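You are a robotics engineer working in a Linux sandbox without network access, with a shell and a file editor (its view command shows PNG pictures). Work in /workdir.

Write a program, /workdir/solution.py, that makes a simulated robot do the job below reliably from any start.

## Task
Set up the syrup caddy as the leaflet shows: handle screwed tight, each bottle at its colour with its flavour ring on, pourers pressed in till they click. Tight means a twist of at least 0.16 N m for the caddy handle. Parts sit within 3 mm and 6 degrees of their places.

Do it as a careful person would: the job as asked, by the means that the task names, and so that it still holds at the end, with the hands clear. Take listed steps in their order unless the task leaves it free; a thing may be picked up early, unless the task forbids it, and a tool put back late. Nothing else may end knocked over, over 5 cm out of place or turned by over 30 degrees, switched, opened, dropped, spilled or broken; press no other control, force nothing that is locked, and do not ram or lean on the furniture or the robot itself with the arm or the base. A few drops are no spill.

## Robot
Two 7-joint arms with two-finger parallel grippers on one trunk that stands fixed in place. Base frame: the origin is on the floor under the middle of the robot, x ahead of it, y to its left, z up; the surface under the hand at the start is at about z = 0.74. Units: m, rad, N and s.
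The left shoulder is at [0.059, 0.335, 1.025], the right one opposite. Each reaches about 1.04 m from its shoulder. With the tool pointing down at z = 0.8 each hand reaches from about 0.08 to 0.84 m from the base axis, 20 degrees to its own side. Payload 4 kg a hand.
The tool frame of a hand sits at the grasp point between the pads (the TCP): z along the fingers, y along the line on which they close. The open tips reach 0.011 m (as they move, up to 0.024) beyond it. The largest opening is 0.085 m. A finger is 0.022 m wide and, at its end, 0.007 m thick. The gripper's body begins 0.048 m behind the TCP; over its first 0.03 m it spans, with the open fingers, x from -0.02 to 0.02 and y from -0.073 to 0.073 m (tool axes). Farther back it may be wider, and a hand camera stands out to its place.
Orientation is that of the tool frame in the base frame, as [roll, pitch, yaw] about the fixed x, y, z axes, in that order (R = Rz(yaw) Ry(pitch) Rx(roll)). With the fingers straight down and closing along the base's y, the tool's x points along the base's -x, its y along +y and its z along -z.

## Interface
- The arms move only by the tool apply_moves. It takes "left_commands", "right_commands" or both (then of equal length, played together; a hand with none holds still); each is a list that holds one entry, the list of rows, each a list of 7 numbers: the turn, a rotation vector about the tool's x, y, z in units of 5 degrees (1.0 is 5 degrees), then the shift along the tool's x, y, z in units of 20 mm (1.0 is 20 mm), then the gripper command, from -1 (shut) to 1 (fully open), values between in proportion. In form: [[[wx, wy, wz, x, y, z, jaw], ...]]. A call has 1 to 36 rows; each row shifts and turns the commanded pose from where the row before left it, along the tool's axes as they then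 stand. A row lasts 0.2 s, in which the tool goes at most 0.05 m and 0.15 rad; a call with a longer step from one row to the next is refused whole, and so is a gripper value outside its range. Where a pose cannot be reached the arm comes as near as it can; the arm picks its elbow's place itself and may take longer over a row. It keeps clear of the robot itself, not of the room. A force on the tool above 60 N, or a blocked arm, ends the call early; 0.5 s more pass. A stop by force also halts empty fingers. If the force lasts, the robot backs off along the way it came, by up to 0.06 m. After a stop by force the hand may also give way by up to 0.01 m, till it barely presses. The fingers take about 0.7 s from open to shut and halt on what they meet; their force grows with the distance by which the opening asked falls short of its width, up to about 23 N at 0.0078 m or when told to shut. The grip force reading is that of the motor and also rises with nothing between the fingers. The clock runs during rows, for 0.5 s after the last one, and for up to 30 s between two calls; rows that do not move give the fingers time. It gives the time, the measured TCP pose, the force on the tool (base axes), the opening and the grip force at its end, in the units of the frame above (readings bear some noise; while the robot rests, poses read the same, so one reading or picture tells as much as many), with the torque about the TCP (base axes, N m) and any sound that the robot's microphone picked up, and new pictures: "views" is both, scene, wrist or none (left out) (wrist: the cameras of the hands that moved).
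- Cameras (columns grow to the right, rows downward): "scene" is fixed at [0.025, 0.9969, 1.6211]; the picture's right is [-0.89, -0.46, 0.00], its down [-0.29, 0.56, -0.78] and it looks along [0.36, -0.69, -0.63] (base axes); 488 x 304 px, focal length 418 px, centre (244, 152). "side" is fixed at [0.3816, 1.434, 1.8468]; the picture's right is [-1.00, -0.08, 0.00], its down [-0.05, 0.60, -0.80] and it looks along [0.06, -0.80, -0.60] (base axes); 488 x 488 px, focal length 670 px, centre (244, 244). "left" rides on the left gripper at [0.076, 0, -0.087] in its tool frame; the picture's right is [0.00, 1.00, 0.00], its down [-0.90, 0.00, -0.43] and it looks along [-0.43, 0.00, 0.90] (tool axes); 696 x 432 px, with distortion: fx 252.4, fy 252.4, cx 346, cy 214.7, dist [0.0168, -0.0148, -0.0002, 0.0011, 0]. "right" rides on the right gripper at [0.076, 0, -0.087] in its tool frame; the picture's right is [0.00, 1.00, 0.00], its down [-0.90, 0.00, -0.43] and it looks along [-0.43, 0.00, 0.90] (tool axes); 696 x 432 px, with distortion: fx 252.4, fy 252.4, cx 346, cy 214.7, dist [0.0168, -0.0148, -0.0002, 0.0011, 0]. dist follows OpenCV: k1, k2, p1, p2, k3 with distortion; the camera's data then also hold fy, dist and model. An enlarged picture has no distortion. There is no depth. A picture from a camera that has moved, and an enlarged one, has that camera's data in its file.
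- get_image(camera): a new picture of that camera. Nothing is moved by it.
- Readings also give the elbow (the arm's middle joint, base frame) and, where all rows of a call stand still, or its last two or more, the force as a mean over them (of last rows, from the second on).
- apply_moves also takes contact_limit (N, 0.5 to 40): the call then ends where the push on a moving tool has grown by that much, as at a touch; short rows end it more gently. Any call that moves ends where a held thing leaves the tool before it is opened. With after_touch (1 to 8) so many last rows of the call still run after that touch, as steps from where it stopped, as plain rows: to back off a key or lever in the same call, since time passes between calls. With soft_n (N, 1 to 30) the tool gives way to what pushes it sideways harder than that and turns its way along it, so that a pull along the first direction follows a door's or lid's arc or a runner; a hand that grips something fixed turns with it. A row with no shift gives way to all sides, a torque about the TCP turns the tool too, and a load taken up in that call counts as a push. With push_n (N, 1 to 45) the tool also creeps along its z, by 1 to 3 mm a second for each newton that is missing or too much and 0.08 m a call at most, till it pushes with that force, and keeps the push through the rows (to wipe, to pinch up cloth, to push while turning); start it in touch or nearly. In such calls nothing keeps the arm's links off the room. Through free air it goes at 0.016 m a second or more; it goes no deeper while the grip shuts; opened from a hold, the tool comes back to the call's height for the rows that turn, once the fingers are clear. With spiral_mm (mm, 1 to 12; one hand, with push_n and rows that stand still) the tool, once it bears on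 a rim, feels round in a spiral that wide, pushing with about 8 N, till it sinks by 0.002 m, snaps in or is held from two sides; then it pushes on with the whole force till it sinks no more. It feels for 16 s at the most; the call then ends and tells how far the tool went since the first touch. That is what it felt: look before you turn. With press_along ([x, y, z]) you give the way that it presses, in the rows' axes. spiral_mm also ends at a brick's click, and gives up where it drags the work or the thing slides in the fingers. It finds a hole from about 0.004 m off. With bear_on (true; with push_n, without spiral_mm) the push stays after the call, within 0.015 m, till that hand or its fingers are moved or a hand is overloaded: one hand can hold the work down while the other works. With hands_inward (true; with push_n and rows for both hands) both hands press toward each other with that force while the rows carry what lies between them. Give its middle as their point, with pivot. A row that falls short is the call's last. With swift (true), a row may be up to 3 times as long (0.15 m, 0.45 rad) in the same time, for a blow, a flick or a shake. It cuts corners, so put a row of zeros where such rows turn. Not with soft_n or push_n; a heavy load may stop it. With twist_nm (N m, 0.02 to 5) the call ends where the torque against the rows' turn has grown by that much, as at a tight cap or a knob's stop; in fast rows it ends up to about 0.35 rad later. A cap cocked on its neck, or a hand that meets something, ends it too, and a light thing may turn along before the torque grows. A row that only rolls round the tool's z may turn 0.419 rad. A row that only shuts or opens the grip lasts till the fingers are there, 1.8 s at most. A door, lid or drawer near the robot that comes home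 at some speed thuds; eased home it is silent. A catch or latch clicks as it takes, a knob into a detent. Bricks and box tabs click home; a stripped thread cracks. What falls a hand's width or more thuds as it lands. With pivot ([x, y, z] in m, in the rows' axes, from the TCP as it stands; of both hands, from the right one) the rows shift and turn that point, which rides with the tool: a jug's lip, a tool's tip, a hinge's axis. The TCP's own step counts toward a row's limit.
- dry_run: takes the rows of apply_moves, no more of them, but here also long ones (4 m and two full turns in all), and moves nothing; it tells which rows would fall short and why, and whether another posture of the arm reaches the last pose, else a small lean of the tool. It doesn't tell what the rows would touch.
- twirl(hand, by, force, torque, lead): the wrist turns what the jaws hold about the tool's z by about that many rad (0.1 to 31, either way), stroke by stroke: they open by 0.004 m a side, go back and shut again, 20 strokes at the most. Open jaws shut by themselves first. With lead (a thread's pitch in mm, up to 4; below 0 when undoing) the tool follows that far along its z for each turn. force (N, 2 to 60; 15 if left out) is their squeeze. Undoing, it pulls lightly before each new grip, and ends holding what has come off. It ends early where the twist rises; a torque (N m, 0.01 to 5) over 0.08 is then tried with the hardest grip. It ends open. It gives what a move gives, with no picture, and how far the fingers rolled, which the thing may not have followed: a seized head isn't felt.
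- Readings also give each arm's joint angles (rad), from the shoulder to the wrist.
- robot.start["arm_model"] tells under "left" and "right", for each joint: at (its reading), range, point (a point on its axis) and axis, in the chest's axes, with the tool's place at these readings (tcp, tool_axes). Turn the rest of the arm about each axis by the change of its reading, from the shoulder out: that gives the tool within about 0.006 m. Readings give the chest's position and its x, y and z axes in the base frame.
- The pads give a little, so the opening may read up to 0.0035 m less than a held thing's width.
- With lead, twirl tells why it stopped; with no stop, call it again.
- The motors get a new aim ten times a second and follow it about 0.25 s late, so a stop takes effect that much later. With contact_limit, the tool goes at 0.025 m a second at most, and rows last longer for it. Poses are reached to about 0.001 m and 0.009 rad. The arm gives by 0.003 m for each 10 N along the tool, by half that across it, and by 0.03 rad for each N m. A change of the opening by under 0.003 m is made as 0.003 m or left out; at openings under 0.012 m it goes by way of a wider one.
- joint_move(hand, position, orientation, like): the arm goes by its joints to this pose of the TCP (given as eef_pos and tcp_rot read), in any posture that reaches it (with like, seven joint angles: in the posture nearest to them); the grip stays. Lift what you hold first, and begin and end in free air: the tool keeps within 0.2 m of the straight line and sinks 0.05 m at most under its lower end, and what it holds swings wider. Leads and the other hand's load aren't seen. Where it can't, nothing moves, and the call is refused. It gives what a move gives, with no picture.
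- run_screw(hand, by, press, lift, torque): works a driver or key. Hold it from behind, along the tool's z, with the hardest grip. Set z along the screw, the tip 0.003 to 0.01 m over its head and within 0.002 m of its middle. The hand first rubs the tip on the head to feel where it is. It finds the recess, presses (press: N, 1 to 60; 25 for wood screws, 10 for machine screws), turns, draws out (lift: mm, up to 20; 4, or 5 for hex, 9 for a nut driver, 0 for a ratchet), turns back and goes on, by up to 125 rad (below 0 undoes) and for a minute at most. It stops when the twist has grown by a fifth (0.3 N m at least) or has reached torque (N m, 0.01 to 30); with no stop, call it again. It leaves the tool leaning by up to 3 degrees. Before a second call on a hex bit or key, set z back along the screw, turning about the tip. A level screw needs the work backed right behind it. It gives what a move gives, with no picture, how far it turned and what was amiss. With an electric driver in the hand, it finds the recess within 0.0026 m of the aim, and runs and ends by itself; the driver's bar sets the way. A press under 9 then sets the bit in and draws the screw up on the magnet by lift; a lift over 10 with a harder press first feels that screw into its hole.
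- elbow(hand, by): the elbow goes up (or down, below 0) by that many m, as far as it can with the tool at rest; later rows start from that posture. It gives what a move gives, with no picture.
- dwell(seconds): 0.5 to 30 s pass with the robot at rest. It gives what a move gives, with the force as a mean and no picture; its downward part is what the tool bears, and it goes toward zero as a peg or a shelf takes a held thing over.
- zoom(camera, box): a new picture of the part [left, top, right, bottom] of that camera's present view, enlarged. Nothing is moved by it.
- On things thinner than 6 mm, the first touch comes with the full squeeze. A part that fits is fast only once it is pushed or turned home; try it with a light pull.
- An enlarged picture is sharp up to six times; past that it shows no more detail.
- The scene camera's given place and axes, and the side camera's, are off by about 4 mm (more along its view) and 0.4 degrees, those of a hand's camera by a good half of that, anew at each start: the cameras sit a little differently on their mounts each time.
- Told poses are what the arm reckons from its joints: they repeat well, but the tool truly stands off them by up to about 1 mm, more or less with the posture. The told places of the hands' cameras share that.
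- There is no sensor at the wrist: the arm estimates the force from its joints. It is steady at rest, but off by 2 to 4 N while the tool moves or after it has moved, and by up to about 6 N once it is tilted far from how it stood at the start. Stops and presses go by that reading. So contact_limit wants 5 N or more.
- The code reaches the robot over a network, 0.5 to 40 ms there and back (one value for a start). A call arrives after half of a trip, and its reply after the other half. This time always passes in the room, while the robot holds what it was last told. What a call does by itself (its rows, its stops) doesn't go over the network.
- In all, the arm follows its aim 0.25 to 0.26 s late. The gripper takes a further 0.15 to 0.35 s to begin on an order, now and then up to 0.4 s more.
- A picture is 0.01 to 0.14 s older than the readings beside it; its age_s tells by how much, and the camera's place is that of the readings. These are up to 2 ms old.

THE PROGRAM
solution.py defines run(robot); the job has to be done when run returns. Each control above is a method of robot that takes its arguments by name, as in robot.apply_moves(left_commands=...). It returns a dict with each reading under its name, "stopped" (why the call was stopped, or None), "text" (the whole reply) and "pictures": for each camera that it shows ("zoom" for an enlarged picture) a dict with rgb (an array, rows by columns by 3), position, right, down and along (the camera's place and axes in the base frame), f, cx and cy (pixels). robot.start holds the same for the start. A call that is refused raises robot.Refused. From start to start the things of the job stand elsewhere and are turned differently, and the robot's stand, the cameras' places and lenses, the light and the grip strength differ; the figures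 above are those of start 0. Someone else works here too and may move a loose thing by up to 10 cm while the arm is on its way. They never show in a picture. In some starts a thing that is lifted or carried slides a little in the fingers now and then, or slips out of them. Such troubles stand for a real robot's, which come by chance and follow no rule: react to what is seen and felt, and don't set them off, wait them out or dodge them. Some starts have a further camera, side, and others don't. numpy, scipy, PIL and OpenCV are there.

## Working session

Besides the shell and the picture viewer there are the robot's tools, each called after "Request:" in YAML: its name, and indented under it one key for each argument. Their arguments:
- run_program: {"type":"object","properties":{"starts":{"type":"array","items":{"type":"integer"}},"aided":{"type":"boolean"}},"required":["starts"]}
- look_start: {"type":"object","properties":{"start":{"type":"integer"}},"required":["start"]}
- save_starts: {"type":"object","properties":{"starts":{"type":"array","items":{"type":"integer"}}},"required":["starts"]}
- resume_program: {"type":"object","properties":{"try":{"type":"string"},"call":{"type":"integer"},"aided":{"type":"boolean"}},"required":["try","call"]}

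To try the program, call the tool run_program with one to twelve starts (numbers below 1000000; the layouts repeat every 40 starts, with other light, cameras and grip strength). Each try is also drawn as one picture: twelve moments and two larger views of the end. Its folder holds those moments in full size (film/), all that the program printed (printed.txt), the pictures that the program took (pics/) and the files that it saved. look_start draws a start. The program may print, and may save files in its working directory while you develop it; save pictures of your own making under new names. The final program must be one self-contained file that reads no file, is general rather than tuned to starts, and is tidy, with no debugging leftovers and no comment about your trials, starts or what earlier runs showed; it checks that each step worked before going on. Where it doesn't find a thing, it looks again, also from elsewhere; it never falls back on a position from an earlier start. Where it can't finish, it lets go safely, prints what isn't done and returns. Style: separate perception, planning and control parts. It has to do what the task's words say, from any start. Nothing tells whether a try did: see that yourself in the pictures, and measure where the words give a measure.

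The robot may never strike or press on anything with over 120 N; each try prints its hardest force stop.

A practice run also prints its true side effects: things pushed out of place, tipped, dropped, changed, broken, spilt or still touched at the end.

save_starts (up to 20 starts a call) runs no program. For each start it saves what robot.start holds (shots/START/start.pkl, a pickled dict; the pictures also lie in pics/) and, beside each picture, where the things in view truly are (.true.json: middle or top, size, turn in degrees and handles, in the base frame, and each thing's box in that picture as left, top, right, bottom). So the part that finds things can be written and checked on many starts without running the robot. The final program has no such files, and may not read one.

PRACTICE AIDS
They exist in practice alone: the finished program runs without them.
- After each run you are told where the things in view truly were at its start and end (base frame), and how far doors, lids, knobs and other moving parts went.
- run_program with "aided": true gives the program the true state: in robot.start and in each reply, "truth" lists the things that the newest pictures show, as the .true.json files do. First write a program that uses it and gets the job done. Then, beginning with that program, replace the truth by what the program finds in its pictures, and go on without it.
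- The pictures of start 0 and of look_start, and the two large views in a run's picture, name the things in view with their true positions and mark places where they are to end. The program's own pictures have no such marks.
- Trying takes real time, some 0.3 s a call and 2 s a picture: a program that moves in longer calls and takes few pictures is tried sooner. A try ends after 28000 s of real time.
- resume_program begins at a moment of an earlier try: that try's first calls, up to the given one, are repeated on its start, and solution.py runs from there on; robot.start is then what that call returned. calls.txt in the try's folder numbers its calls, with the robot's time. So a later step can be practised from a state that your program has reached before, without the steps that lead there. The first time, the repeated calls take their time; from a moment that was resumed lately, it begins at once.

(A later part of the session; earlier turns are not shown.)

```bash
cd /workdir; cat src/20_view.py src/21_find.py
```

```text
# ======================================================================================
# Perception
# ======================================================================================

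TABLE_COLOUR = np.array([0.855, 0.69, 0.463])
FULL_SCALE = 220


def ramp(value, zero, one):
    return np.clip((value - zero) / (one - zero), 0, 1)


def white_balance(rgb):
    """Channel gains that give the table top, which fills most of the picture, its own colour."""
    pixels = rgb[::3, ::3].reshape(-1, 3) / 255 + 0.01
    warm = pixels[(pixels[:, 0] > 1.3 * pixels[:, 2]) & (pixels[:, 0] < 1.5 * pixels[:, 1])]
    if len(warm) < 500:
        return np.ones(3)
    return TABLE_COLOUR / np.median(warm[warm[:, 1] > 0.75 * np.percentile(warm[:, 1], 80)], axis=0)


def tone_map(colour, tone):
    """For each pixel, from 0 to 1, how surely it has the named paint."""
    if tone == "label":
        return np.max([tone_map(colour, flavour) for flavour in FLAVOURS], axis=0)
    r, g, b = np.moveaxis(np.log(colour + 0.03), -1, 0)
    top = colour.max(-1)
    if tone == "cherry":
        return ramp(r - np.maximum(g, b) - 0.6 * np.maximum(g - b, 0), 0.4, 0.62)
    if tone == "mint":
        return ramp(g - np.maximum(r, b), 0.06, 0.25)
    if tone == "grape":
        return ramp(np.minimum(r, b) - g, 0.06, 0.24) * ramp(b - r, -0.35, -0.1)
    if tone == "lemon":
        return ramp(g - b - 1.5 * np.abs(r - g), 0.28, 0.55)
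    if tone == "black":
        return ramp(top, 0.38, 0.26) * ramp(np.ptp(colour, axis=-1), 0.10, 0.05)
    if tone == "wood":
        return ramp(colour[..., 1], 0.47, 0.38) * ramp(r - b, 0.1, 0.25) * ramp(r - g, 0.8, 0.6)
    if tone == "brown":
        return ramp(r - g, 0.33, 0.45) * ramp(g - b, 0.1, 0.25)
    return ramp(colour.min(-1), 0.5, 0.62) * ramp(r - b, 0.38, 0.25)


class View:
    """One picture as a pinhole view with balanced colours."""

    def __init__(self, picture, gain, mount=np.eye(4), hand=None):
        rgb, self.focal = picture["rgb"], picture["f"]
        self.centre = np.array([picture["cx"], picture["cy"]]) - 0.5
        if "dist" in picture:
            matrix = np.array([[self.focal, 0, self.centre[0]], [0, self.focal, self.centre[1]], [0, 0, 1]])
            rgb = cv2.undistort(rgb, matrix, np.array(picture["dist"]))
        self.colour = np.clip(rgb * (gain * FULL_SCALE / 255) + 0.5, 0, 255).astype(np.uint8)
        self.size = np.array(rgb.shape[1::-1])
        self.pose = frame(picture["position"], np.array([picture[k] for k in ("right", "down", "along")]).T) @ mount
        self.eye, self.hand = self.pose[:3, 3], hand
        self._tone, self._layers, self._free = None, {}, None

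    def project(self, points):
        local = (points - self.eye) @ self.pose[:3, :3]
        return self.centre + self.focal * local[..., :2] / np.maximum(local[..., 2:], 1e-3)

    def sees(self, points, border=3):
        pixels = self.project(points)
        return ((pixels > border) & (pixels < self.size - 1 - border)).all(-1)

    def sees_past_hand(self, points):
        """Like sees, for many points that all lie beyond the fingers."""
        if self._free is None:
            pixels = np.stack(np.meshgrid(*(np.arange(0, n + 8, 8) for n in self.size)), -1)
            rays = unit(np.dstack([(pixels - self.centre) / self.focal, np.ones(pixels.shape[:2])]))
            reach = self.hand.first_hits(self.eye, rays.reshape(-1, 3) @ self.pose[:3, :3].T)[0]
            self._free = cv2.erode(np.isinf(reach).reshape(pixels.shape[:2]).astype(np.uint8), np.ones((3, 3)))
        column, row = np.clip(self.project(points) / 8 + 0.5, 0, self.size // 8).astype(int).T
        return self.sees(points) & (self._free[row, column] > 0)

    def scale(self, point):
        """Pixels per metre at a point."""
        return self.focal / max((point - self.eye) @ self.pose[:3, 2], 0.02)

    def sample(self, tone, blur, pixels):
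        """Red, green, blue and tone at the pixels, after blurring by about so many pixels."""
        level = int(np.clip(round(np.log2(blur)), -1, 4))
        if tone != self._tone:
            tones = tone_map(cv2.GaussianBlur(self.colour, (0, 0), 0.7) * np.float32(1 / FULL_SCALE), tone)
            self._tone, self._layers = tone, {None: np.dstack([self.colour, (tones * FULL_SCALE).astype(np.uint8)])}
        if level not in self._layers:
            self._layers[level] = cv2.GaussianBlur(self._layers[None], (0, 0), 2.0**level)
        grid = np.ascontiguousarray(pixels.reshape(-1, pixels.shape[-2], 2), np.float32)
        values = cv2.remap(self._layers[level], grid, None, cv2.INTER_LINEAR, borderMode=cv2.BORDER_REPLICATE)
        return values.reshape(pixels.shape[:-1] + (4,)) * np.float32(1 / FULL_SCALE)


class Probes:
    """The visible outline points of a model in one view, and what should show at each."""

    def __init__(self, model, pose, view, around=None, stride=1):
        points, ways, blocks, roles = (a[::stride] for a in model.outline(place(inverse(pose), view.eye)))
        self.model, self.view = model, view
        world = place(pose, points)
        across = np.cross(ways @ pose[:3, :3].T, unit(world - view.eye))
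        length, across = np.where(roles == FILL, 1.0, np.linalg.norm(across, axis=1)), unit(across)
        solid = Solid.union([model.solid.at(pose)] + self._nearby(place(pose, model.middle), around))
        reach, paints = solid.only(solid.paints != "glass").first_hits(
            view.eye, unit(np.r_[world - 3e-4 * across, world + 3e-4 * across] - view.eye))
        reach, paints = reach.reshape(2, -1), paints.reshape(2, -1)
        seen = (reach.max(0) > np.linalg.norm(world - view.eye, axis=1) - 0.001) & view.sees(world)
        toned, glass = paints == model.tone, model.solid.paints[blocks] == "glass"
        seen &= toned.all(0) | (roles != FILL)
        sign = (toned[0] * 1.0 - toned[1]) * (roles == EDGE) * ~glass
        faint = glass | (paints[0] == paints[1])
        weight = length * np.where((sign != 0) | (roles != EDGE), 1.0, np.where(faint, 0.25, 0.6))
        self.points, self.ways, self.roles = points[seen], ways[seen], roles[seen]
        self.sign, self.weight = sign[seen], weight[seen]

    def _nearby(self, middle, around):
        solids = [s for s in (around, self.view.hand) if s is not None]
        ray = unit(middle - self.view.eye)
        return [s.only((np.linalg.norm(np.cross(s.centres - middle, ray), axis=1) < s.bounds + self.model.radius)
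                       & (s.paints != "room")) for s in solids]

    def normals(self, pose):
        """World points, their pixels and the outline's normals in the picture."""
        world = place(pose, self.points)
        pixels = self.view.project(world)
        way = unit(self.view.project(world + 1e-4 * self.ways @ pose[:3, :3].T) - pixels)
        return world, pixels, np.c_[way[:, 1], -way[:, 0]]

    def responses(self, pixels, normals, width, sharp=False):
        """From 0 to 1, how well the picture agrees with each probe at the given pixels."""
        before, on, after = (self.view.sample(self.model.tone, width / 2, pixels + k * width * normals)
                             for k in (-1, 0, 1))
        step = before - after
        contrast = np.sqrt((step[..., :3] ** 2).sum(-1))
        contrast = contrast / (contrast + (0.3 if sharp else 0.15))
        toned = self.sign * step[..., 3]
        if sharp:
            toned = contrast * ramp(toned, -0.3, 0.15)
        ridge = np.maximum((on - (before + after) / 2)[..., :3].mean(-1), 0)
        edge = np.where(self.sign != 0, toned, contrast)
        return np.choose(self.roles, [edge, ridge / (ridge + 0.08), on[..., 3] * (not sharp)])


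def facing(views, point):
    return [view for view in views if view.sees(point, 6)]


def scan(model, pose, views, width, offsets=np.zeros((1, 3)), around=None, stride=1):
    """The match, from 0 to 1, of a model at a pose shifted by each of the offsets."""
    total, count = np.zeros(len(offsets)), 1e-9
    for view in views:
        probes = Probes(model, pose, view, around, stride)
        if len(probes.points):
            world, _, normals = probes.normals(pose)
            pixels = view.project(world + offsets[:, None])
            span = max(1.3, width * view.scale(world.mean(0)))
            total += probes.responses(pixels, normals, span) @ probes.weight
            count += probes.weight.sum()
    return total / (count + 8.0 / stride)


def refine(model, pose, views, widths, spreads, around=None, prior=None):
    """Fit a pose to the pictures' edges, searching within ever smaller widths.

    The six spreads (m, rad; along the base axes, or a 6 x 6 covariance) say how far the pose
    may be from the prior one.  Each view may be a little off as a whole.
    """
    prior = pose if prior is None else prior
    stiffness = np.linalg.inv(spreads if np.ndim(spreads) == 2 else np.diag(np.square(spreads)))
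    slack = np.zeros((len(views), 2))
    for width in widths:
        all_probes = [Probes(model, pose, view, around) for view in views]
        for _ in range(2):
            pivot = place(pose, model.middle)
            away = np.r_[pivot - place(prior, model.middle), turn_vector(pose[:3, :3] @ prior[:3, :3].T)]
            rows = [_edge_rows(p, pose, pivot, width, shift) for p, shift in zip(all_probes, slack)]
            step, slack = _solve_edges(rows, views, pivot, stiffness, away, slack)
            spin = turn(step[3:])
            pose = frame(pivot + step[:3] - spin @ pivot, spin) @ pose
    return pose


def _edge_rows(probes, pose, pivot, width, shift):
    """For each probe: how its pixel follows the pose, how far off the edge is, and its trust."""
    view = probes.view
    if len(probes.points) < 5:
        return np.zeros((0, 8)), np.zeros(0), np.zeros(0), 1.0
    world, pixels, normals = probes.normals(pose)
    reach = max(2.0, width * view.scale(pivot))
    steps = np.linspace(-reach, reach, 15)
    line = pixels + shift + steps[:, None, None] * normals
    response = probes.responses(line, normals, max(1.2, reach / 3.5), sharp=True)
    best = np.clip((response * (1 - 0.35 * (steps / reach)[:, None] ** 2)).argmax(0), 1, 13)
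    low, peak, high = (response[best + k, np.arange(len(best))] for k in (-1, 0, 1))
    fraction = np.clip((high - low) / np.maximum(2 * (2 * peak - low - high), 1e-6), -0.7, 0.7)
    miss = steps[best] + fraction * (steps[1] - steps[0])
    moves = np.stack([((view.project(world + 1e-4 * axis) - pixels) * normals).sum(1) / 1e-4 for axis in np.eye(3)], 1)
    trust = probes.weight * ramp(peak, 0.06, 0.4) * (peak + 0.02 > np.maximum(low, high))
    return np.c_[moves, np.cross(world - pivot, moves), normals], miss, trust, max(0.7, reach / 4)


def _solve_edges(rows, views, pivot, stiffness, away, slack):
    """A robust least-squares step for the pose and for each view's own shift."""
    size = 6 + slack.size
    base, pull, blocks = np.zeros((size, size)), np.zeros(size), []
    base[:6, :6], pull[:6] = stiffness, -stiffness @ away
    for i, (view, (jacobian, miss, trust, noise)) in enumerate(zip(views, rows)):
        own = slice(6 + 2 * i, 8 + 2 * i)
        give = (0.002 * view.focal if len(views) > 1 else 0.01) ** -2
        base[own, own], pull[own] = give * np.eye(2), -give * slack[i]
        wide = np.zeros((len(miss), size))
        wide[:, :6], wide[:, own] = jacobian[:, :6], jacobian[:, 6:]
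        blocks.append(np.c_[wide / noise, miss / noise, trust])
    table = np.concatenate(blocks)
    jacobian, miss, trust, step = table[:, :-2], table[:, -2], table[:, -1], np.zeros(size)
    for softness in (3.0, 1.5, 1.0, 1.0):
        weight = 0.25 * trust / (1 + ((miss - jacobian @ step) / softness) ** 2) ** 2
        step = np.linalg.solve(base + (jacobian.T * weight) @ jacobian, pull + (jacobian.T * weight) @ miss)
    return step[:6], slack + step[6:].reshape(-1, 2)


PADS = Model("pads", gripper_blocks(0.085), "black", 0.001, -0.01)
FREE = (0.01, 0.01, 0.01, 0.3, 0.3, 0.3)
RESTING = (0.01, 0.01, 0.003, 0.15, 0.15, 0.3)
FLAT = (0.02, 0.02, 0.0005, 0.002, 0.002, 0.1)
PINCH = 0.013 * Z
SWINGS = np.r_[-48:-12:4, -12:12:2, 12:49:4]


def lattice(reach, step, heights=(0.0,)):
    xs, ys = (np.arange(-int(r / step + 0.5), int(r / step + 0.5) + 1) * step for r in np.broadcast_to(reach, 2))
    return np.array(list(itertools.product(xs, ys, heights)))


def camera_mount(view, tool):
    """How the camera truly sits relative to its told place, from a view of the open pads."""
    starts = lattice(0.004, 0.002, (-0.004, -0.002, 0.0, 0.002, 0.004))
    start = shifted(tool, starts[scan(PADS, tool, [view], 0.001, starts).argmax()])
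    seen = refine(PADS, start, [view], (0.002, 0.001, 0.0005), [0.003] * 3 + [0.0015] * 3, prior=tool)
    return inverse(view.pose) @ tool @ inverse(seen) @ view.pose


def judged(model, pose, views, around=None, resting=False):
    """A thing with its match; one that should rest on something loses by floating or sinking in."""
    views = facing(views, place(pose, model.middle))
    match = scan(model, pose, views, 0.0018, around=around)[0] if views else 0.0
    if resting:
        clearance = around.distances(place(pose, model.skin)).min()
        match *= 1 - 0.3 * ramp(abs(clearance), 0.002, 0.01)
    return Thing(model, pose, match)


def promising(model, guesses, views, offsets, width, around=None):
    """Each guessed pose at its best offset, with a rough match."""
    for pose in guesses:
        matches = scan(model, pose, views, width, offsets, around, stride=3)
        yield Thing(model, shifted(pose, offsets[matches.argmax()]), matches.max())


def best_of(things):
    return max(things, key=lambda thing: thing.match)


def find_fixture(model, views, centre, reach, step, heading=0.0):
    """A large thing that stands on the table within reach of a centre, turned about to a heading."""
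    guesses = [frame((*centre[:2], TABLE_Z), about(Z, heading + yaw)) for yaw in rad(np.arange(-24, 25, 6))]
    rough = best_of(promising(model, guesses, views, lattice(reach, step), 0.7 * step))
    return judged(model, refine(model, rough.pose, views, np.geomspace(step, 0.002, 4), FLAT), views)


def hot_spots(views, tone, size, points, count):
    """The points, well apart, at which the views agree that they show the tone."""
    values = np.full((len(views), len(points)), np.nan)
    for row, view in zip(values, views):
        inside = np.flatnonzero(view.sees_past_hand(points))
        if len(inside):
            pixels = np.resize(view.project(points[inside]), (len(inside) // 1000 + 1, 1000, 2))
            tones = view.sample(tone, size * view.scale(points[inside].mean(0)), pixels)[..., 3]
            row[inside] = np.sqrt(np.maximum(tones.ravel()[:len(inside)], 0))
    score = (np.nansum(values, 0) / (np.isfinite(values).sum(0) + 1)) ** 2
    spots = []
    while len(spots) < count and score.max() > 0.05:
        spots.append(points[score.argmax()])
        score[np.linalg.norm(points[:, :2] - spots[-1][:2], axis=1) < 3.8 * size] = 0
    return spots


def resting_poses(model, spot):
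    """The ways in which a part whose middle is near a spot may have come to rest; upright ones first."""
    tilts = {"ring": {0: 1, 25: 6, 90: 4}, "pourer": {0: 1, 68: 8, 90: 12, 112: 12},
             "bottle": {0: 1, 90: 12}, "handle": {0: 1, 86: 24}}[model.kind]
    for tilt, count in tilts.items():
        for k in range(count):
            axes = about(Z, 2 * np.pi * k / count) @ about(Y, rad(tilt))
            above = -((model.skin - model.middle) @ axes[2]).min()
            levels = [TABLE_Z + above] + [TABLE_Z + BOARD_TOP + above] * (tilt == 0)
            for level in levels if spot[2] < levels[-1] + 0.025 else levels[:1] + [spot[2]]:
                yield frame(np.r_[spot[:2], level] - axes @ model.middle, axes)


def find_at(model, views, spot, around, reach=0.016):
    """The best pose for a part whose coloured middle is near a spot."""
    views = [view for view in views if view.sees_past_hand(spot[None])[0]]
    views = sorted(views, key=lambda v: -v.scale(spot) * (0.4 + v.sees(spot, 0.03 * v.scale(spot))))[:4]
    if not views:
        return Thing(model, frame(spot))
    width = 0.003 if model.kind == "pourer" else 0.004
    rough = list(promising(model, resting_poses(model, spot), views[:3], lattice(reach, width), width))
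    rough = [best_of(rough[:2])] + sorted(rough[2:], key=lambda thing: -thing.match)[:2]

    def settled(pose):
        pose = refine(model, pose, views, np.geomspace(1.2 * width, 0.001, 3), RESTING, around)
        return judged(model, pose, views, around, resting=True)

    best = best_of(settled(thing.pose) for thing in rough)
    if model.kind == "bottle":
        best = best_of([best, settled(best.pose @ frame((0, 0, 0.0942), about(X, np.pi)))])
    return best


def find_parts(model, views, points, around, wanted=1):
    """The best matches for a kind of part among the points, best first."""
    size = 0.006 if model.kind == "pourer" else 0.009
    found = [find_at(model, views, spot, around) for spot in hot_spots(views, model.tone, size, points, wanted + 3)]
    distinct = []
    for thing in sorted(found, key=lambda t: -t.match):
        if all(np.linalg.norm(thing.middle - other.middle) > 0.022 for other in distinct):
            distinct.append(thing)
    return distinct


def with_spout(body, views, around):
    """A pourer's full pose, from that of its round body."""
    turns = [body.pose @ frame(axes=about(Z, angle)) for angle in rad(np.arange(0, 360, 12))]
    pose = max(turns, key=lambda pose: scan(POURER, pose, views, 0.0012, around=around)[0])
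    pose = refine(POURER, pose, views, (0.002, 0.001, 0.0007), FREE, around)
    return judged(POURER, pose, views, around)


def followed(thing, views, around):
    """A thing fitted anew near the pose that it is believed to have."""
    views = facing(views, thing.middle)
    if not views:
        return Thing(thing.model, thing.pose)
    offsets = lattice(0.006, 0.002)
    matches = scan(thing.model, thing.pose, views, 0.002, offsets, around, stride=2)
    start = shifted(thing.pose, offsets[(matches - 4 * np.linalg.norm(offsets, axis=1)).argmax()])
    if thing.model.kind not in ("handle", "bottle", "ring", "pourer"):
        spreads = FLAT
    else:
        spreads = RESTING if len(views) > 1 else (0.005, 0.005, 0.0003, 0.01, 0.01, 0.03)
    pose = refine(thing.model, start, views, (0.002, 0.001, 0.0006), spreads, around, thing.pose)
    return judged(thing.model, pose, views, around)


def levelled(thing, views, around):
    """A part that stands nearly straight on the table or a board, made to stand exactly so."""
    levels = TABLE_Z + np.array([0.0, BOARD_TOP])
    level = levels[np.abs(levels - thing.pose[2, 3]).argmin()]
    if tilt_of(thing.pose) > rad(5) or abs(level - thing.pose[2, 3]) > 0.004:
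        return thing
    axes = swing_to(thing.pose[:3, 2], Z) @ thing.pose[:3, :3]
    pose = frame(np.r_[thing.middle[:2], level], axes)
    return Thing(thing.model, refine(thing.model, pose, views, (0.0015, 0.0007), FLAT, around), thing.match)


def fit_held(model, in_hand, tool, view, around):
    """Where a held part lies in the tool's frame, and its match.

    It is taken to have slid down or swung in the fingers only where that fits clearly better.
    """
    down, slides = tool[:3, :3] @ (-tool[2, :3] * (1, 0, 1)), np.arange(0, 0.0201, 0.001)

    def fitted(pose, slide, swing):
        own = np.diag([0.0008, 0.0005, 0.0008, 0.005, swing, 0.005]) ** 2
        own[3:, 3:] += 0.03**2 * np.outer(in_hand[:3, 2], in_hand[:3, 2])
        lever = np.kron(np.eye(2), tool[:3, :3])
        lever[:3, 3:] = np.cross(np.eye(3), place(pose, model.middle) - place(tool, PINCH)).T @ tool[:3, :3]
        spreads = lever @ own @ lever.T
        spreads[:3, :3] += slide**2 * np.outer(down, down)
        pose = refine(model, pose, [view], (0.002, 0.001, 0.0005), spreads, around)
        return Thing(model, pose, scan(model, pose, [view], 0.0007, around=around)[0])

    def slipped(angle):
        pose = tool @ frame(PINCH, about(Y, angle)) @ frame(-PINCH) @ in_hand
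        doubts = 3 * slides + 0.1 * abs(angle)
        merits = scan(model, pose, [view], 0.001, np.outer(slides, down), around) - doubts
        return merits.max(), doubts[merits.argmax()], shifted(pose, slides[merits.argmax()] * down)

    best = fitted(tool @ in_hand, 0.001, 0.012)
    _, doubt, pose = max(map(slipped, rad(SWINGS)), key=lambda slip: slip[0])
    other = fitted(pose, 0.002, 0.04)
    best = other if other.match > best.match + doubt + 0.02 else best
    return inverse(tool) @ best.pose, best.match


def label_order(caddy, views):
    """The flavours of the caddy's cups, read from the labels in front of them."""
    shares = np.zeros((4, 4))
    for cup, y in enumerate(CUP_PLACES):
        points = place(caddy.pose, lattice((0.004, 0.018), 0.004) + (-0.0375, y, 0.0187))
        for view in views:
            if view.sees_past_hand(points).all():
                shares[cup] += [view.sample(f, 1, view.project(points))[..., 3].mean() for f in FLAVOURS]
    order = max(itertools.permutations(range(4)), key=lambda order: np.sqrt(shares[range(4), order]).sum())
    return [FLAVOURS[i] for i in order]
```

```bash
cd /workdir; cat src/22_scene.py src/30_arm.py src/31_space.py
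```

```text
PARTS = {"handle": HANDLE,
         **{f"{flavour} ring": RINGS[flavour] for flavour in FLAVOURS},
         **{f"{flavour} bottle": BOTTLES[flavour] for flavour in FLAVOURS},
         **{f"pourer {number}": POURER for number in (1, 2, 3, 4)}}
FIXTURES = {"bottle board": (BOTTLE_BOARD, (0.03, 0.28, 0.0)),
            "pourer board": (POURER_BOARD, (0.04, -0.27, 0.0)),
            "leaflet": (LEAFLET, (0.2, 0.0, 0.0))}
PAINT_HEIGHTS = {"handle": (0.154, 0.015), "ring": (0.01, 0.022, 0.034),
                 "bottle": (0.022, 0.04, 0.06), "pourer": (0.013, 0.024, 0.035)}
COMFORT = {"board": 0.003, "leaflet": 0.015}


@dataclass
class Socket:
    """Where a part is to sit, how deep it goes in, and the thing that takes it."""

    pose: np.ndarray
    depth: float = 0.0
    host: str = None
    keyed: bool = False


class Scene:
    """What is known of the table: the things by name, and the room about them."""

    def __init__(self):
        self.things, self.flavours, self.origin = {}, list(FLAVOURS), None
        self.room = [box((0.15, 1.3), (-1.0, 1.2), (0.6, TABLE_Z), "room")]

    def furnish(self, caddy):
        """Add the wall at the table's right end and the shelf over its back, with a margin."""
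        self.things["caddy"], self.origin = caddy, caddy.pose[:3, 3]
        x, y, _ = self.origin
        self.room += [box((-0.5, 1.3), (y - 1.0, y - 0.66), (0.6, 2.0), "room"),
                      box((x + 0.08, x + 0.6), (-1.0, 1.2), (1.34, 1.42), "room"),
                      box((x + 0.43, x + 0.6), (-1.0, 1.2), (0.6, 2.0), "room")]

    def obstacles(self, *without):
        """Solids, each with the gap that a hand should like to keep from it."""
        return [(solid, 0.003) for solid in self.room] + [
            (thing.solid, COMFORT.get(thing.model.kind, 0.01))
            for name, thing in self.things.items() if name not in without]

    def around(self, *without):
        return Solid.union([solid for solid, _ in self.obstacles(*without)])

    def on_caddy(self, name):
        x, y, z = place(inverse(self.things["caddy"].pose), self.things[name].pose[:3, 3])
        return name in PARTS and abs(x) < 0.03 and abs(y) < 0.126 and z > 0.012

    def update(self, name, thing):
        """Take in a new sight of a thing; what stands on the caddy goes along with it."""
        if name == "caddy":
            motion = thing.pose @ inverse(self.things[name].pose)
            if gap(thing.pose, self.things[name].pose)[0] > 0.003:
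                for rider in [self.things[other] for other in self.things if self.on_caddy(other)]:
                    rider.pose = motion @ rider.pose
        self.things[name] = thing

    def search_points(self, name, centre, reach):
        """The places at which a part's paint might show, apart from those that other things explain."""
        model = PARTS[name]
        points = lattice(reach, 0.005, PAINT_HEIGHTS[model.kind]) + (*centre[:2], TABLE_Z)
        points = points[(points[:, 0] > self.origin[0] - 0.34) & (points[:, 0] < self.origin[0] + 0.4)]
        for other, thing in self.things.items():
            alike = thing.solid.only(np.isin(thing.model.solid.paints, ("white", "label", model.tone)))
            if other != name and len(alike.paints):
                points = points[alike.distances(points).min(0) > 0.01]
        return points

    def socket(self, kind, flavour=None):
        """The place of the handle, or of one flavour's bottle, ring or pourer."""
        caddy = self.things["caddy"].pose
        if kind == "handle":
            return Socket(caddy @ frame(CUP_FLOOR * Z), STUD_TOP - CUP_FLOOR, "caddy")
        if kind == "bottle":
            cup = CUP_PLACES[self.flavours.index(flavour)]
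            return Socket(caddy @ frame((0.0, cup, CUP_FLOOR)), CUP_RIM - CUP_FLOOR, "caddy")
        host = f"{flavour} bottle"
        depth = BOTTLE_TOP - RING_SEAT if kind == "ring" else STEM
        mouth = np.r_[place(self.things[host].pose, BOTTLE_TOP * Z)[:2], TABLE_Z + CUP_FLOOR + BOTTLE_TOP]
        return Socket(frame(mouth - depth * Z, caddy[:3, :3]), depth, host, keyed=kind == "pourer")


# ======================================================================================
# Planning
# ======================================================================================

class Arm:
    """Kinematics of one arm, built from the robot's own description of it."""

    def __init__(self, model, chest):
        self.limits = np.array(model["range"])
        self.at = np.array(model["at"])
        self.points = place(chest, np.array(model["point"]))
        self.axes = unit(np.array(model["axis"])) @ chest[:3, :3].T
        self.tool = chest @ frame(model["tcp"], np.array(model["tool_axes"]).T)
        tool, points, axes = (part[0] for part in self.forward(np.zeros((1, 7))))
        self.signs = np.sign(axes[:, 1] + axes[:, 2])
        self.shoulder = np.r_[points[0, :2], points[1, 2]]
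        self.lengths = np.diff([points[1, 2], points[3, 2], points[5, 2], tool[2, 3]])
        self.stretched_axes = tool[:3, :3]

    def forward(self, joints):
        """Tool poses, joint points and joint axes for a batch of postures."""
        moved = np.broadcast_to(np.eye(4), (len(joints), 4, 4))
        points, axes = [], []
        for point, axis, angle in zip(self.points, self.axes, (joints - self.at).T):
            points.append(place(moved, point))
            axes.append(moved[:, :3, :3] @ axis)
            spin = about(axis, angle)
            moved = moved @ frame(point - spin @ point, spin)
        return moved @ self.tool, np.stack(points, 1), np.stack(axes, 1)

    def follow(self, joints, poses, steps=3):
        """The postures nearest to the given ones that reach the poses, and the miss in m."""
        for _ in range(steps):
            tool, points, axes = self.forward(joints)
            twist = turn_vector(poses[:, :3, :3] @ np.swapaxes(tool[:, :3, :3], 1, 2))
            error = np.c_[poses[:, :3, 3] - tool[:, :3, 3], twist]
            jacobian = np.concatenate([np.cross(axes, tool[:, None, :3, 3] - points), axes], 2)
            normal = np.swapaxes(jacobian, 1, 2) @ jacobian + 1e-4 * np.eye(6)
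            joints = joints + np.clip(jacobian @ np.linalg.solve(normal, error[..., None]), -0.4, 0.4)[..., 0]
        return joints, np.linalg.norm(poses[:, :3, 3] - self.forward(joints)[0][:, :3, 3], axis=1)

    def solve(self, poses, swivel, flipped):
        """Postures with the elbow swung out of its highest place and the wrist either way."""
        upper, lower, hand = self.lengths
        line = poses[:, :3, 3] - hand * poses[:, :3, 2] - self.shoulder
        span = np.clip(np.linalg.norm(line, axis=1, keepdims=True), 0.2, upper + lower - 1e-3)
        line = unit(line)
        up = unit(Z - line * line[:, 2:])
        along = (upper**2 - lower**2 + span**2) / (2 * span)
        out = np.cos(swivel)[:, None] * up + np.sin(swivel)[:, None] * np.cross(line, up)
        elbow = along * line + np.sqrt(upper**2 - along**2) * out
        angles, axes = [], np.eye(3)
        for link in (unit(elbow), unit(span * line - elbow), poses[:, :3, 2]):
            local = (link[:, None] @ axes)[:, 0]
            angles += [heading_of(local), np.arccos(np.clip(local[:, 2], -1, 1))]
            axes = axes @ about(Z, angles[-2]) @ about(Y, angles[-1])
        rest = np.swapaxes(axes, 1, 2) @ poses[:, :3, :3] @ self.stretched_axes.T
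        joints = np.stack(angles + [heading_of(rest[:, :, 0])], 1)
        back = np.abs(joints[:, 0]) > rad(115)
        joints[back] = joints[back] * [1, -1, 1, 1, 1, 1, 1] + [np.pi, 0, np.pi, 0, 0, 0, 0]
        joints[flipped] = joints[flipped] * [1, 1, 1, 1, 1, -1, 1] + [0, 0, 0, 0, np.pi, 0, np.pi]
        return self.follow(wrapped(joints * self.signs), poses)

    def room(self, joints):
        """How far the postures stay from the nearest joint limit."""
        return np.minimum(joints - self.limits[:, 0], self.limits[:, 1] - joints).min(-1)


    def links(self, joints):
        """Balls that cover the upper arm and the forearm."""
        points = self.forward(joints)[1]
        steps = np.linspace(0, 1, 8)[:, None]
        centres = [points[:, i, None] + steps * (points[:, i + 2, None] - points[:, i, None]) for i in (1, 3)]
        return balls_at(np.concatenate(centres, 1)[:, 2:], 0.062)

    def solid(self, joints):
        """The whole arm as an obstacle to the other one."""
        tool, points, _ = (part[0] for part in self.forward(joints[None]))
        line = [self.shoulder - 0.3 * Z, points[1], points[3], points[5], tool[:3, 3]]
        return Solid.union([rod(a, b, 0.07, "room") for a, b in zip(line, line[1:])])


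FREE_AIR = 0.02
STRETCH = (0.30, 0.728)


def balls_at(points, radius=0.0):
    points = np.asarray(points, float)
    return np.concatenate([points, np.full(points.shape[:-1] + (1,), radius)], -1)


def carried(poses, balls):
    """The balls of a shape at each of the tool's poses."""
    radii = np.broadcast_to(balls[:, 3:], (len(poses), len(balls), 1))
    return np.concatenate([place(poses, balls[:, :3]), radii], -1)


@functools.lru_cache
def empty_hand(opening, closing=0.0):
    """Balls that cover the hand, its camera and wrist, and what the tips gain in closing by so much."""
    gripper = Solid.union(gripper_blocks(opening))
    pads = gripper.at(frame((tip_depth(opening - closing) - tip_depth(opening)) * Z))
    bulk = Solid.union([cone(-0.14, -0.078, 0.0425, "hand"),
                        box((-0.058, -0.03), (-0.02, 0.02), (-0.117, -0.08), "hand"),
                        box((0.03, 0.1), (-0.022, 0.022), (-0.12, -0.08), "hand"),
                        box((0.03, 0.088), (-0.045, 0.045), (-0.175, -0.142), "hand")])
    return np.r_[balls_at(gripper.only(gripper.paints == "black").surface(0.008)),
                 balls_at(pads.only(pads.styles == "full").surface(0.012)),
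                 balls_at(gripper.only(gripper.paints == "hand").surface(0.016), 0.001),
                 balls_at(bulk.surface(0.022), 0.005),
                 balls_at(np.arange(-0.14, -0.33, -0.03)[:, None] * Z, 0.054)]


def laden_hand(width, model, in_hand):
    return np.r_[empty_hand(width), balls_at(place(in_hand, model.hull))]


class Space:
    """Where one arm may go among obstacles, each given with the gap that it likes to be kept."""

    def __init__(self, arm, obstacles):
        self.arm = arm
        self.solids, self.comfort = [o[0] for o in obstacles], np.array([o[1] for o in obstacles])

    def gaps(self, balls, cap=FREE_AIR + 0.005):
        return np.stack([solid.least_gaps(balls, cap) for solid in self.solids], -1)

    def crowding(self, gaps):
        """A cost for passing near things, endless for touching them."""
        return np.where(gaps.min(-1) < 0.0004, np.inf, 2 * (ramp(gaps / self.comfort, 1, 0) ** 2).sum(-1))

    def within_reach(self, poses):
        wrists = poses[:, :3, 3] - self.arm.lengths[2] * poses[:, :3, 2]
        spans = np.linalg.norm(wrists - self.arm.shoulder, axis=1)
        return (spans > STRETCH[0]) & (spans < STRETCH[1])

    def strain(self, joints, miss):
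        """A cost for postures near joint limits, singular ones and obstacles."""
        room, gaps = self.arm.room(joints), self.gaps(self.arm.links(joints), 0.04).min(1)
        cost = (ramp(room, 0.5, 0.1) ** 2 + ramp(np.abs(joints[:, 5]), 0.5, 0.15) ** 2 + ramp(gaps, 0.04, 0.01) ** 2
                + 0.5 * ramp(np.abs(joints[:, 4]), 1.3, 2.6))
        return np.where((miss < 0.001) & (room > 0.1) & (gaps > 0.01), cost, np.inf)

    def postures(self, poses, near):
        """For each pose, the easiest posture and its cost."""
        swivels = np.tile(rad([0, -15, 15, -30, 30, -50, 50]), 2)
        every, flipped = np.tile(swivels, len(poses)), np.tile(np.arange(14) > 6, len(poses))
        joints, miss = self.arm.solve(np.repeat(poses, 14, 0), every, flipped)
        cost = (self.strain(joints, miss) + 0.8 * every**2 + 0.12 * np.abs(joints - near).max(1)).reshape(-1, 14)
        return joints.reshape(-1, 14, 7)[np.arange(len(poses)), cost.argmin(1)], cost.min(1)

    def appraise(self, poses, rise, shape, near):
        """Costs of working at the poses, and the postures at the given rise above them."""
        costs, joints = np.full(len(poses), np.inf), np.zeros((len(poses), 7))
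        above = shifted(poses, rise * Z)
        left = np.flatnonzero(self.within_reach(poses) & self.within_reach(above))
        if len(left):
            gaps = [self.gaps(carried(shifted(poses[left], h * Z), shape), self.comfort.max())
                    for h in np.linspace(0, rise, 3 if rise else 1)]
            costs[left] = self.crowding(np.min(gaps, 0))
            left = np.flatnonzero(np.isfinite(costs))
        if len(left):
            joints[left], strain = self.postures(above[left], near)
            lower = self.strain(*self.arm.follow(joints[left], poses[left]))
            costs[left] += np.maximum(strain, lower)
        return costs, joints

    def corridor(self, pose, joints, shape):
        """The best straight way from a pose into free air: its end's pose and posture, or None."""
        start = self.gaps(carried(pose[None], shape))[0]
        if start.min() >= FREE_AIR:
            return pose, joints
        ways = np.array([Z] + [about(Z, bearing) @ about(Y, slope) @ Z for slope in rad([25, 50, 80])
                               for bearing in rad(np.arange(0, 360, 45))])
        costs, best = 0.3 * (1 - ways[:, 2]), (np.inf, None)
        for length in (0.008, 0.016, 0.028, 0.04, 0.055, 0.07, 0.09, 0.11, 0.13, 0.15, 0.18):
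            left = np.flatnonzero(costs + 3 * length < best[0])
            if not len(left):
                break
            poses = shifted(pose, length * ways[left])
            gaps = self.gaps(carried(poses, shape))
            costs[left] += 0.5 * self.crowding(np.where(gaps >= start - 0.0002, np.maximum(gaps, 0.001), gaps))
            ends, miss = self.arm.follow(np.tile(joints, (len(left), 1)), poses, 5)
            costs[left[(miss > 0.001) | (self.arm.room(ends) < 0.06) | ~self.within_reach(poses)]] = np.inf
            totals = np.where(gaps.min(1) >= FREE_AIR, costs[left] + 3 * length, np.inf)
            if totals.min() < best[0]:
                best = totals.min(), (poses[totals.argmin()], ends[totals.argmin()])
        return best[1]

    def _passable(self, start, end, shape, upright, margin, extra):
        steps = np.linspace(0, 1, 3 + int(np.abs(end - start).max() / 0.04))[:, None]
        joints = start + steps * (end - start)
        tools = self.arm.forward(joints)[0]
        path = tools[:, :3, 3]
        stray = np.linalg.norm(path - path[0] - steps * (path[-1] - path[0]), axis=1).max()
        if stray > 0.16 or path[:, 2].min() < min(path[0, 2], path[-1, 2]) - 0.04:
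            return False
        if upright is not None:
            tilts = tilt_of(tools @ upright)
            if tilts.max() > max(tilts[0], tilts[-1]) + rad(25):
                return False
        away = np.minimum(*(np.linalg.norm(path - path[i], axis=1) for i in (0, -1)))
        needed = margin + extra * ramp(away, 0.02, 0.1)
        return ((self.gaps(self.arm.links(joints), 0.04).min(1) > 0.005).all()
                and (self.gaps(carried(tools, shape), 0.04).min(1) > needed).all())

    def _detours(self, joints):
        """Postures near one, with the tool higher up or nearer to the shoulder."""
        tool = self.arm.forward(joints[None])[0][0]
        inward = unit((self.arm.shoulder - tool[:3, 3]) * (1, 1, 0))
        moves = np.array([up * Z + back * way for up, back, way in (
            (0.04, 0.0, X), (0.09, 0.0, X), (0.05, 0.04, inward), (0.12, 0.08, inward), (0.2, 0.1, inward),
            (0.02, 0.1, -X), (0.06, 0.2, -X), (0.02, 0.18, inward), (0.15, 0.2, inward))])
        moved, miss = self.arm.follow(np.tile(joints, (len(moves), 1)), shifted(tool, moves), 6)
        return list(moved[(miss < 0.002) & (self.arm.room(moved) > 0.1)])

    def route(self, start, goal, shape, home, upright=None):
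        """Postures to pass through by straight joint moves, the goal last, or None."""
        middle = (start + goal) / 2
        nodes = [start, goal, middle, home, np.r_[home[:6], start[6]], np.r_[home[:6], goal[6]]]
        nodes = np.array(nodes + [posture for base in (start, goal, middle, home) for posture in self._detours(base)])
        room = self.gaps(carried(self.arm.forward(nodes)[0], shape), 0.04).min(1)
        margin = min(0.014, room[:2].min() - 0.003)
        for extra in (0.012, 0.0):
            useful = (room > margin + extra) | (np.arange(len(nodes)) < 2)
            path = shortest_path(nodes[useful], lambda a, b: self._passable(a, b, shape, upright, margin, extra))
            if path is not None:
                return path
        return None


def shortest_path(nodes, passable):
    """The nodes that lead from the first to the second; links are only tested when they are wanted."""
    steps = np.abs(nodes[:, None] - nodes)
    lengths, checked = steps.max(-1) + 0.1 * steps.sum(-1) + 0.4, set()
    while True:
        distances, before = dijkstra(lengths, indices=0, return_predecessors=True)
        if np.isinf(distances[1]):
            return None
        path = [1]
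        while path[0] != 0:
            path.insert(0, before[path[0]])
        for link in zip(path, path[1:]):
            if link not in checked and not passable(*nodes[list(link)]):
                lengths[link] = lengths[link[::-1]] = np.inf
                break
            checked.add(link)
        else:
            return nodes[path[1:]]
```

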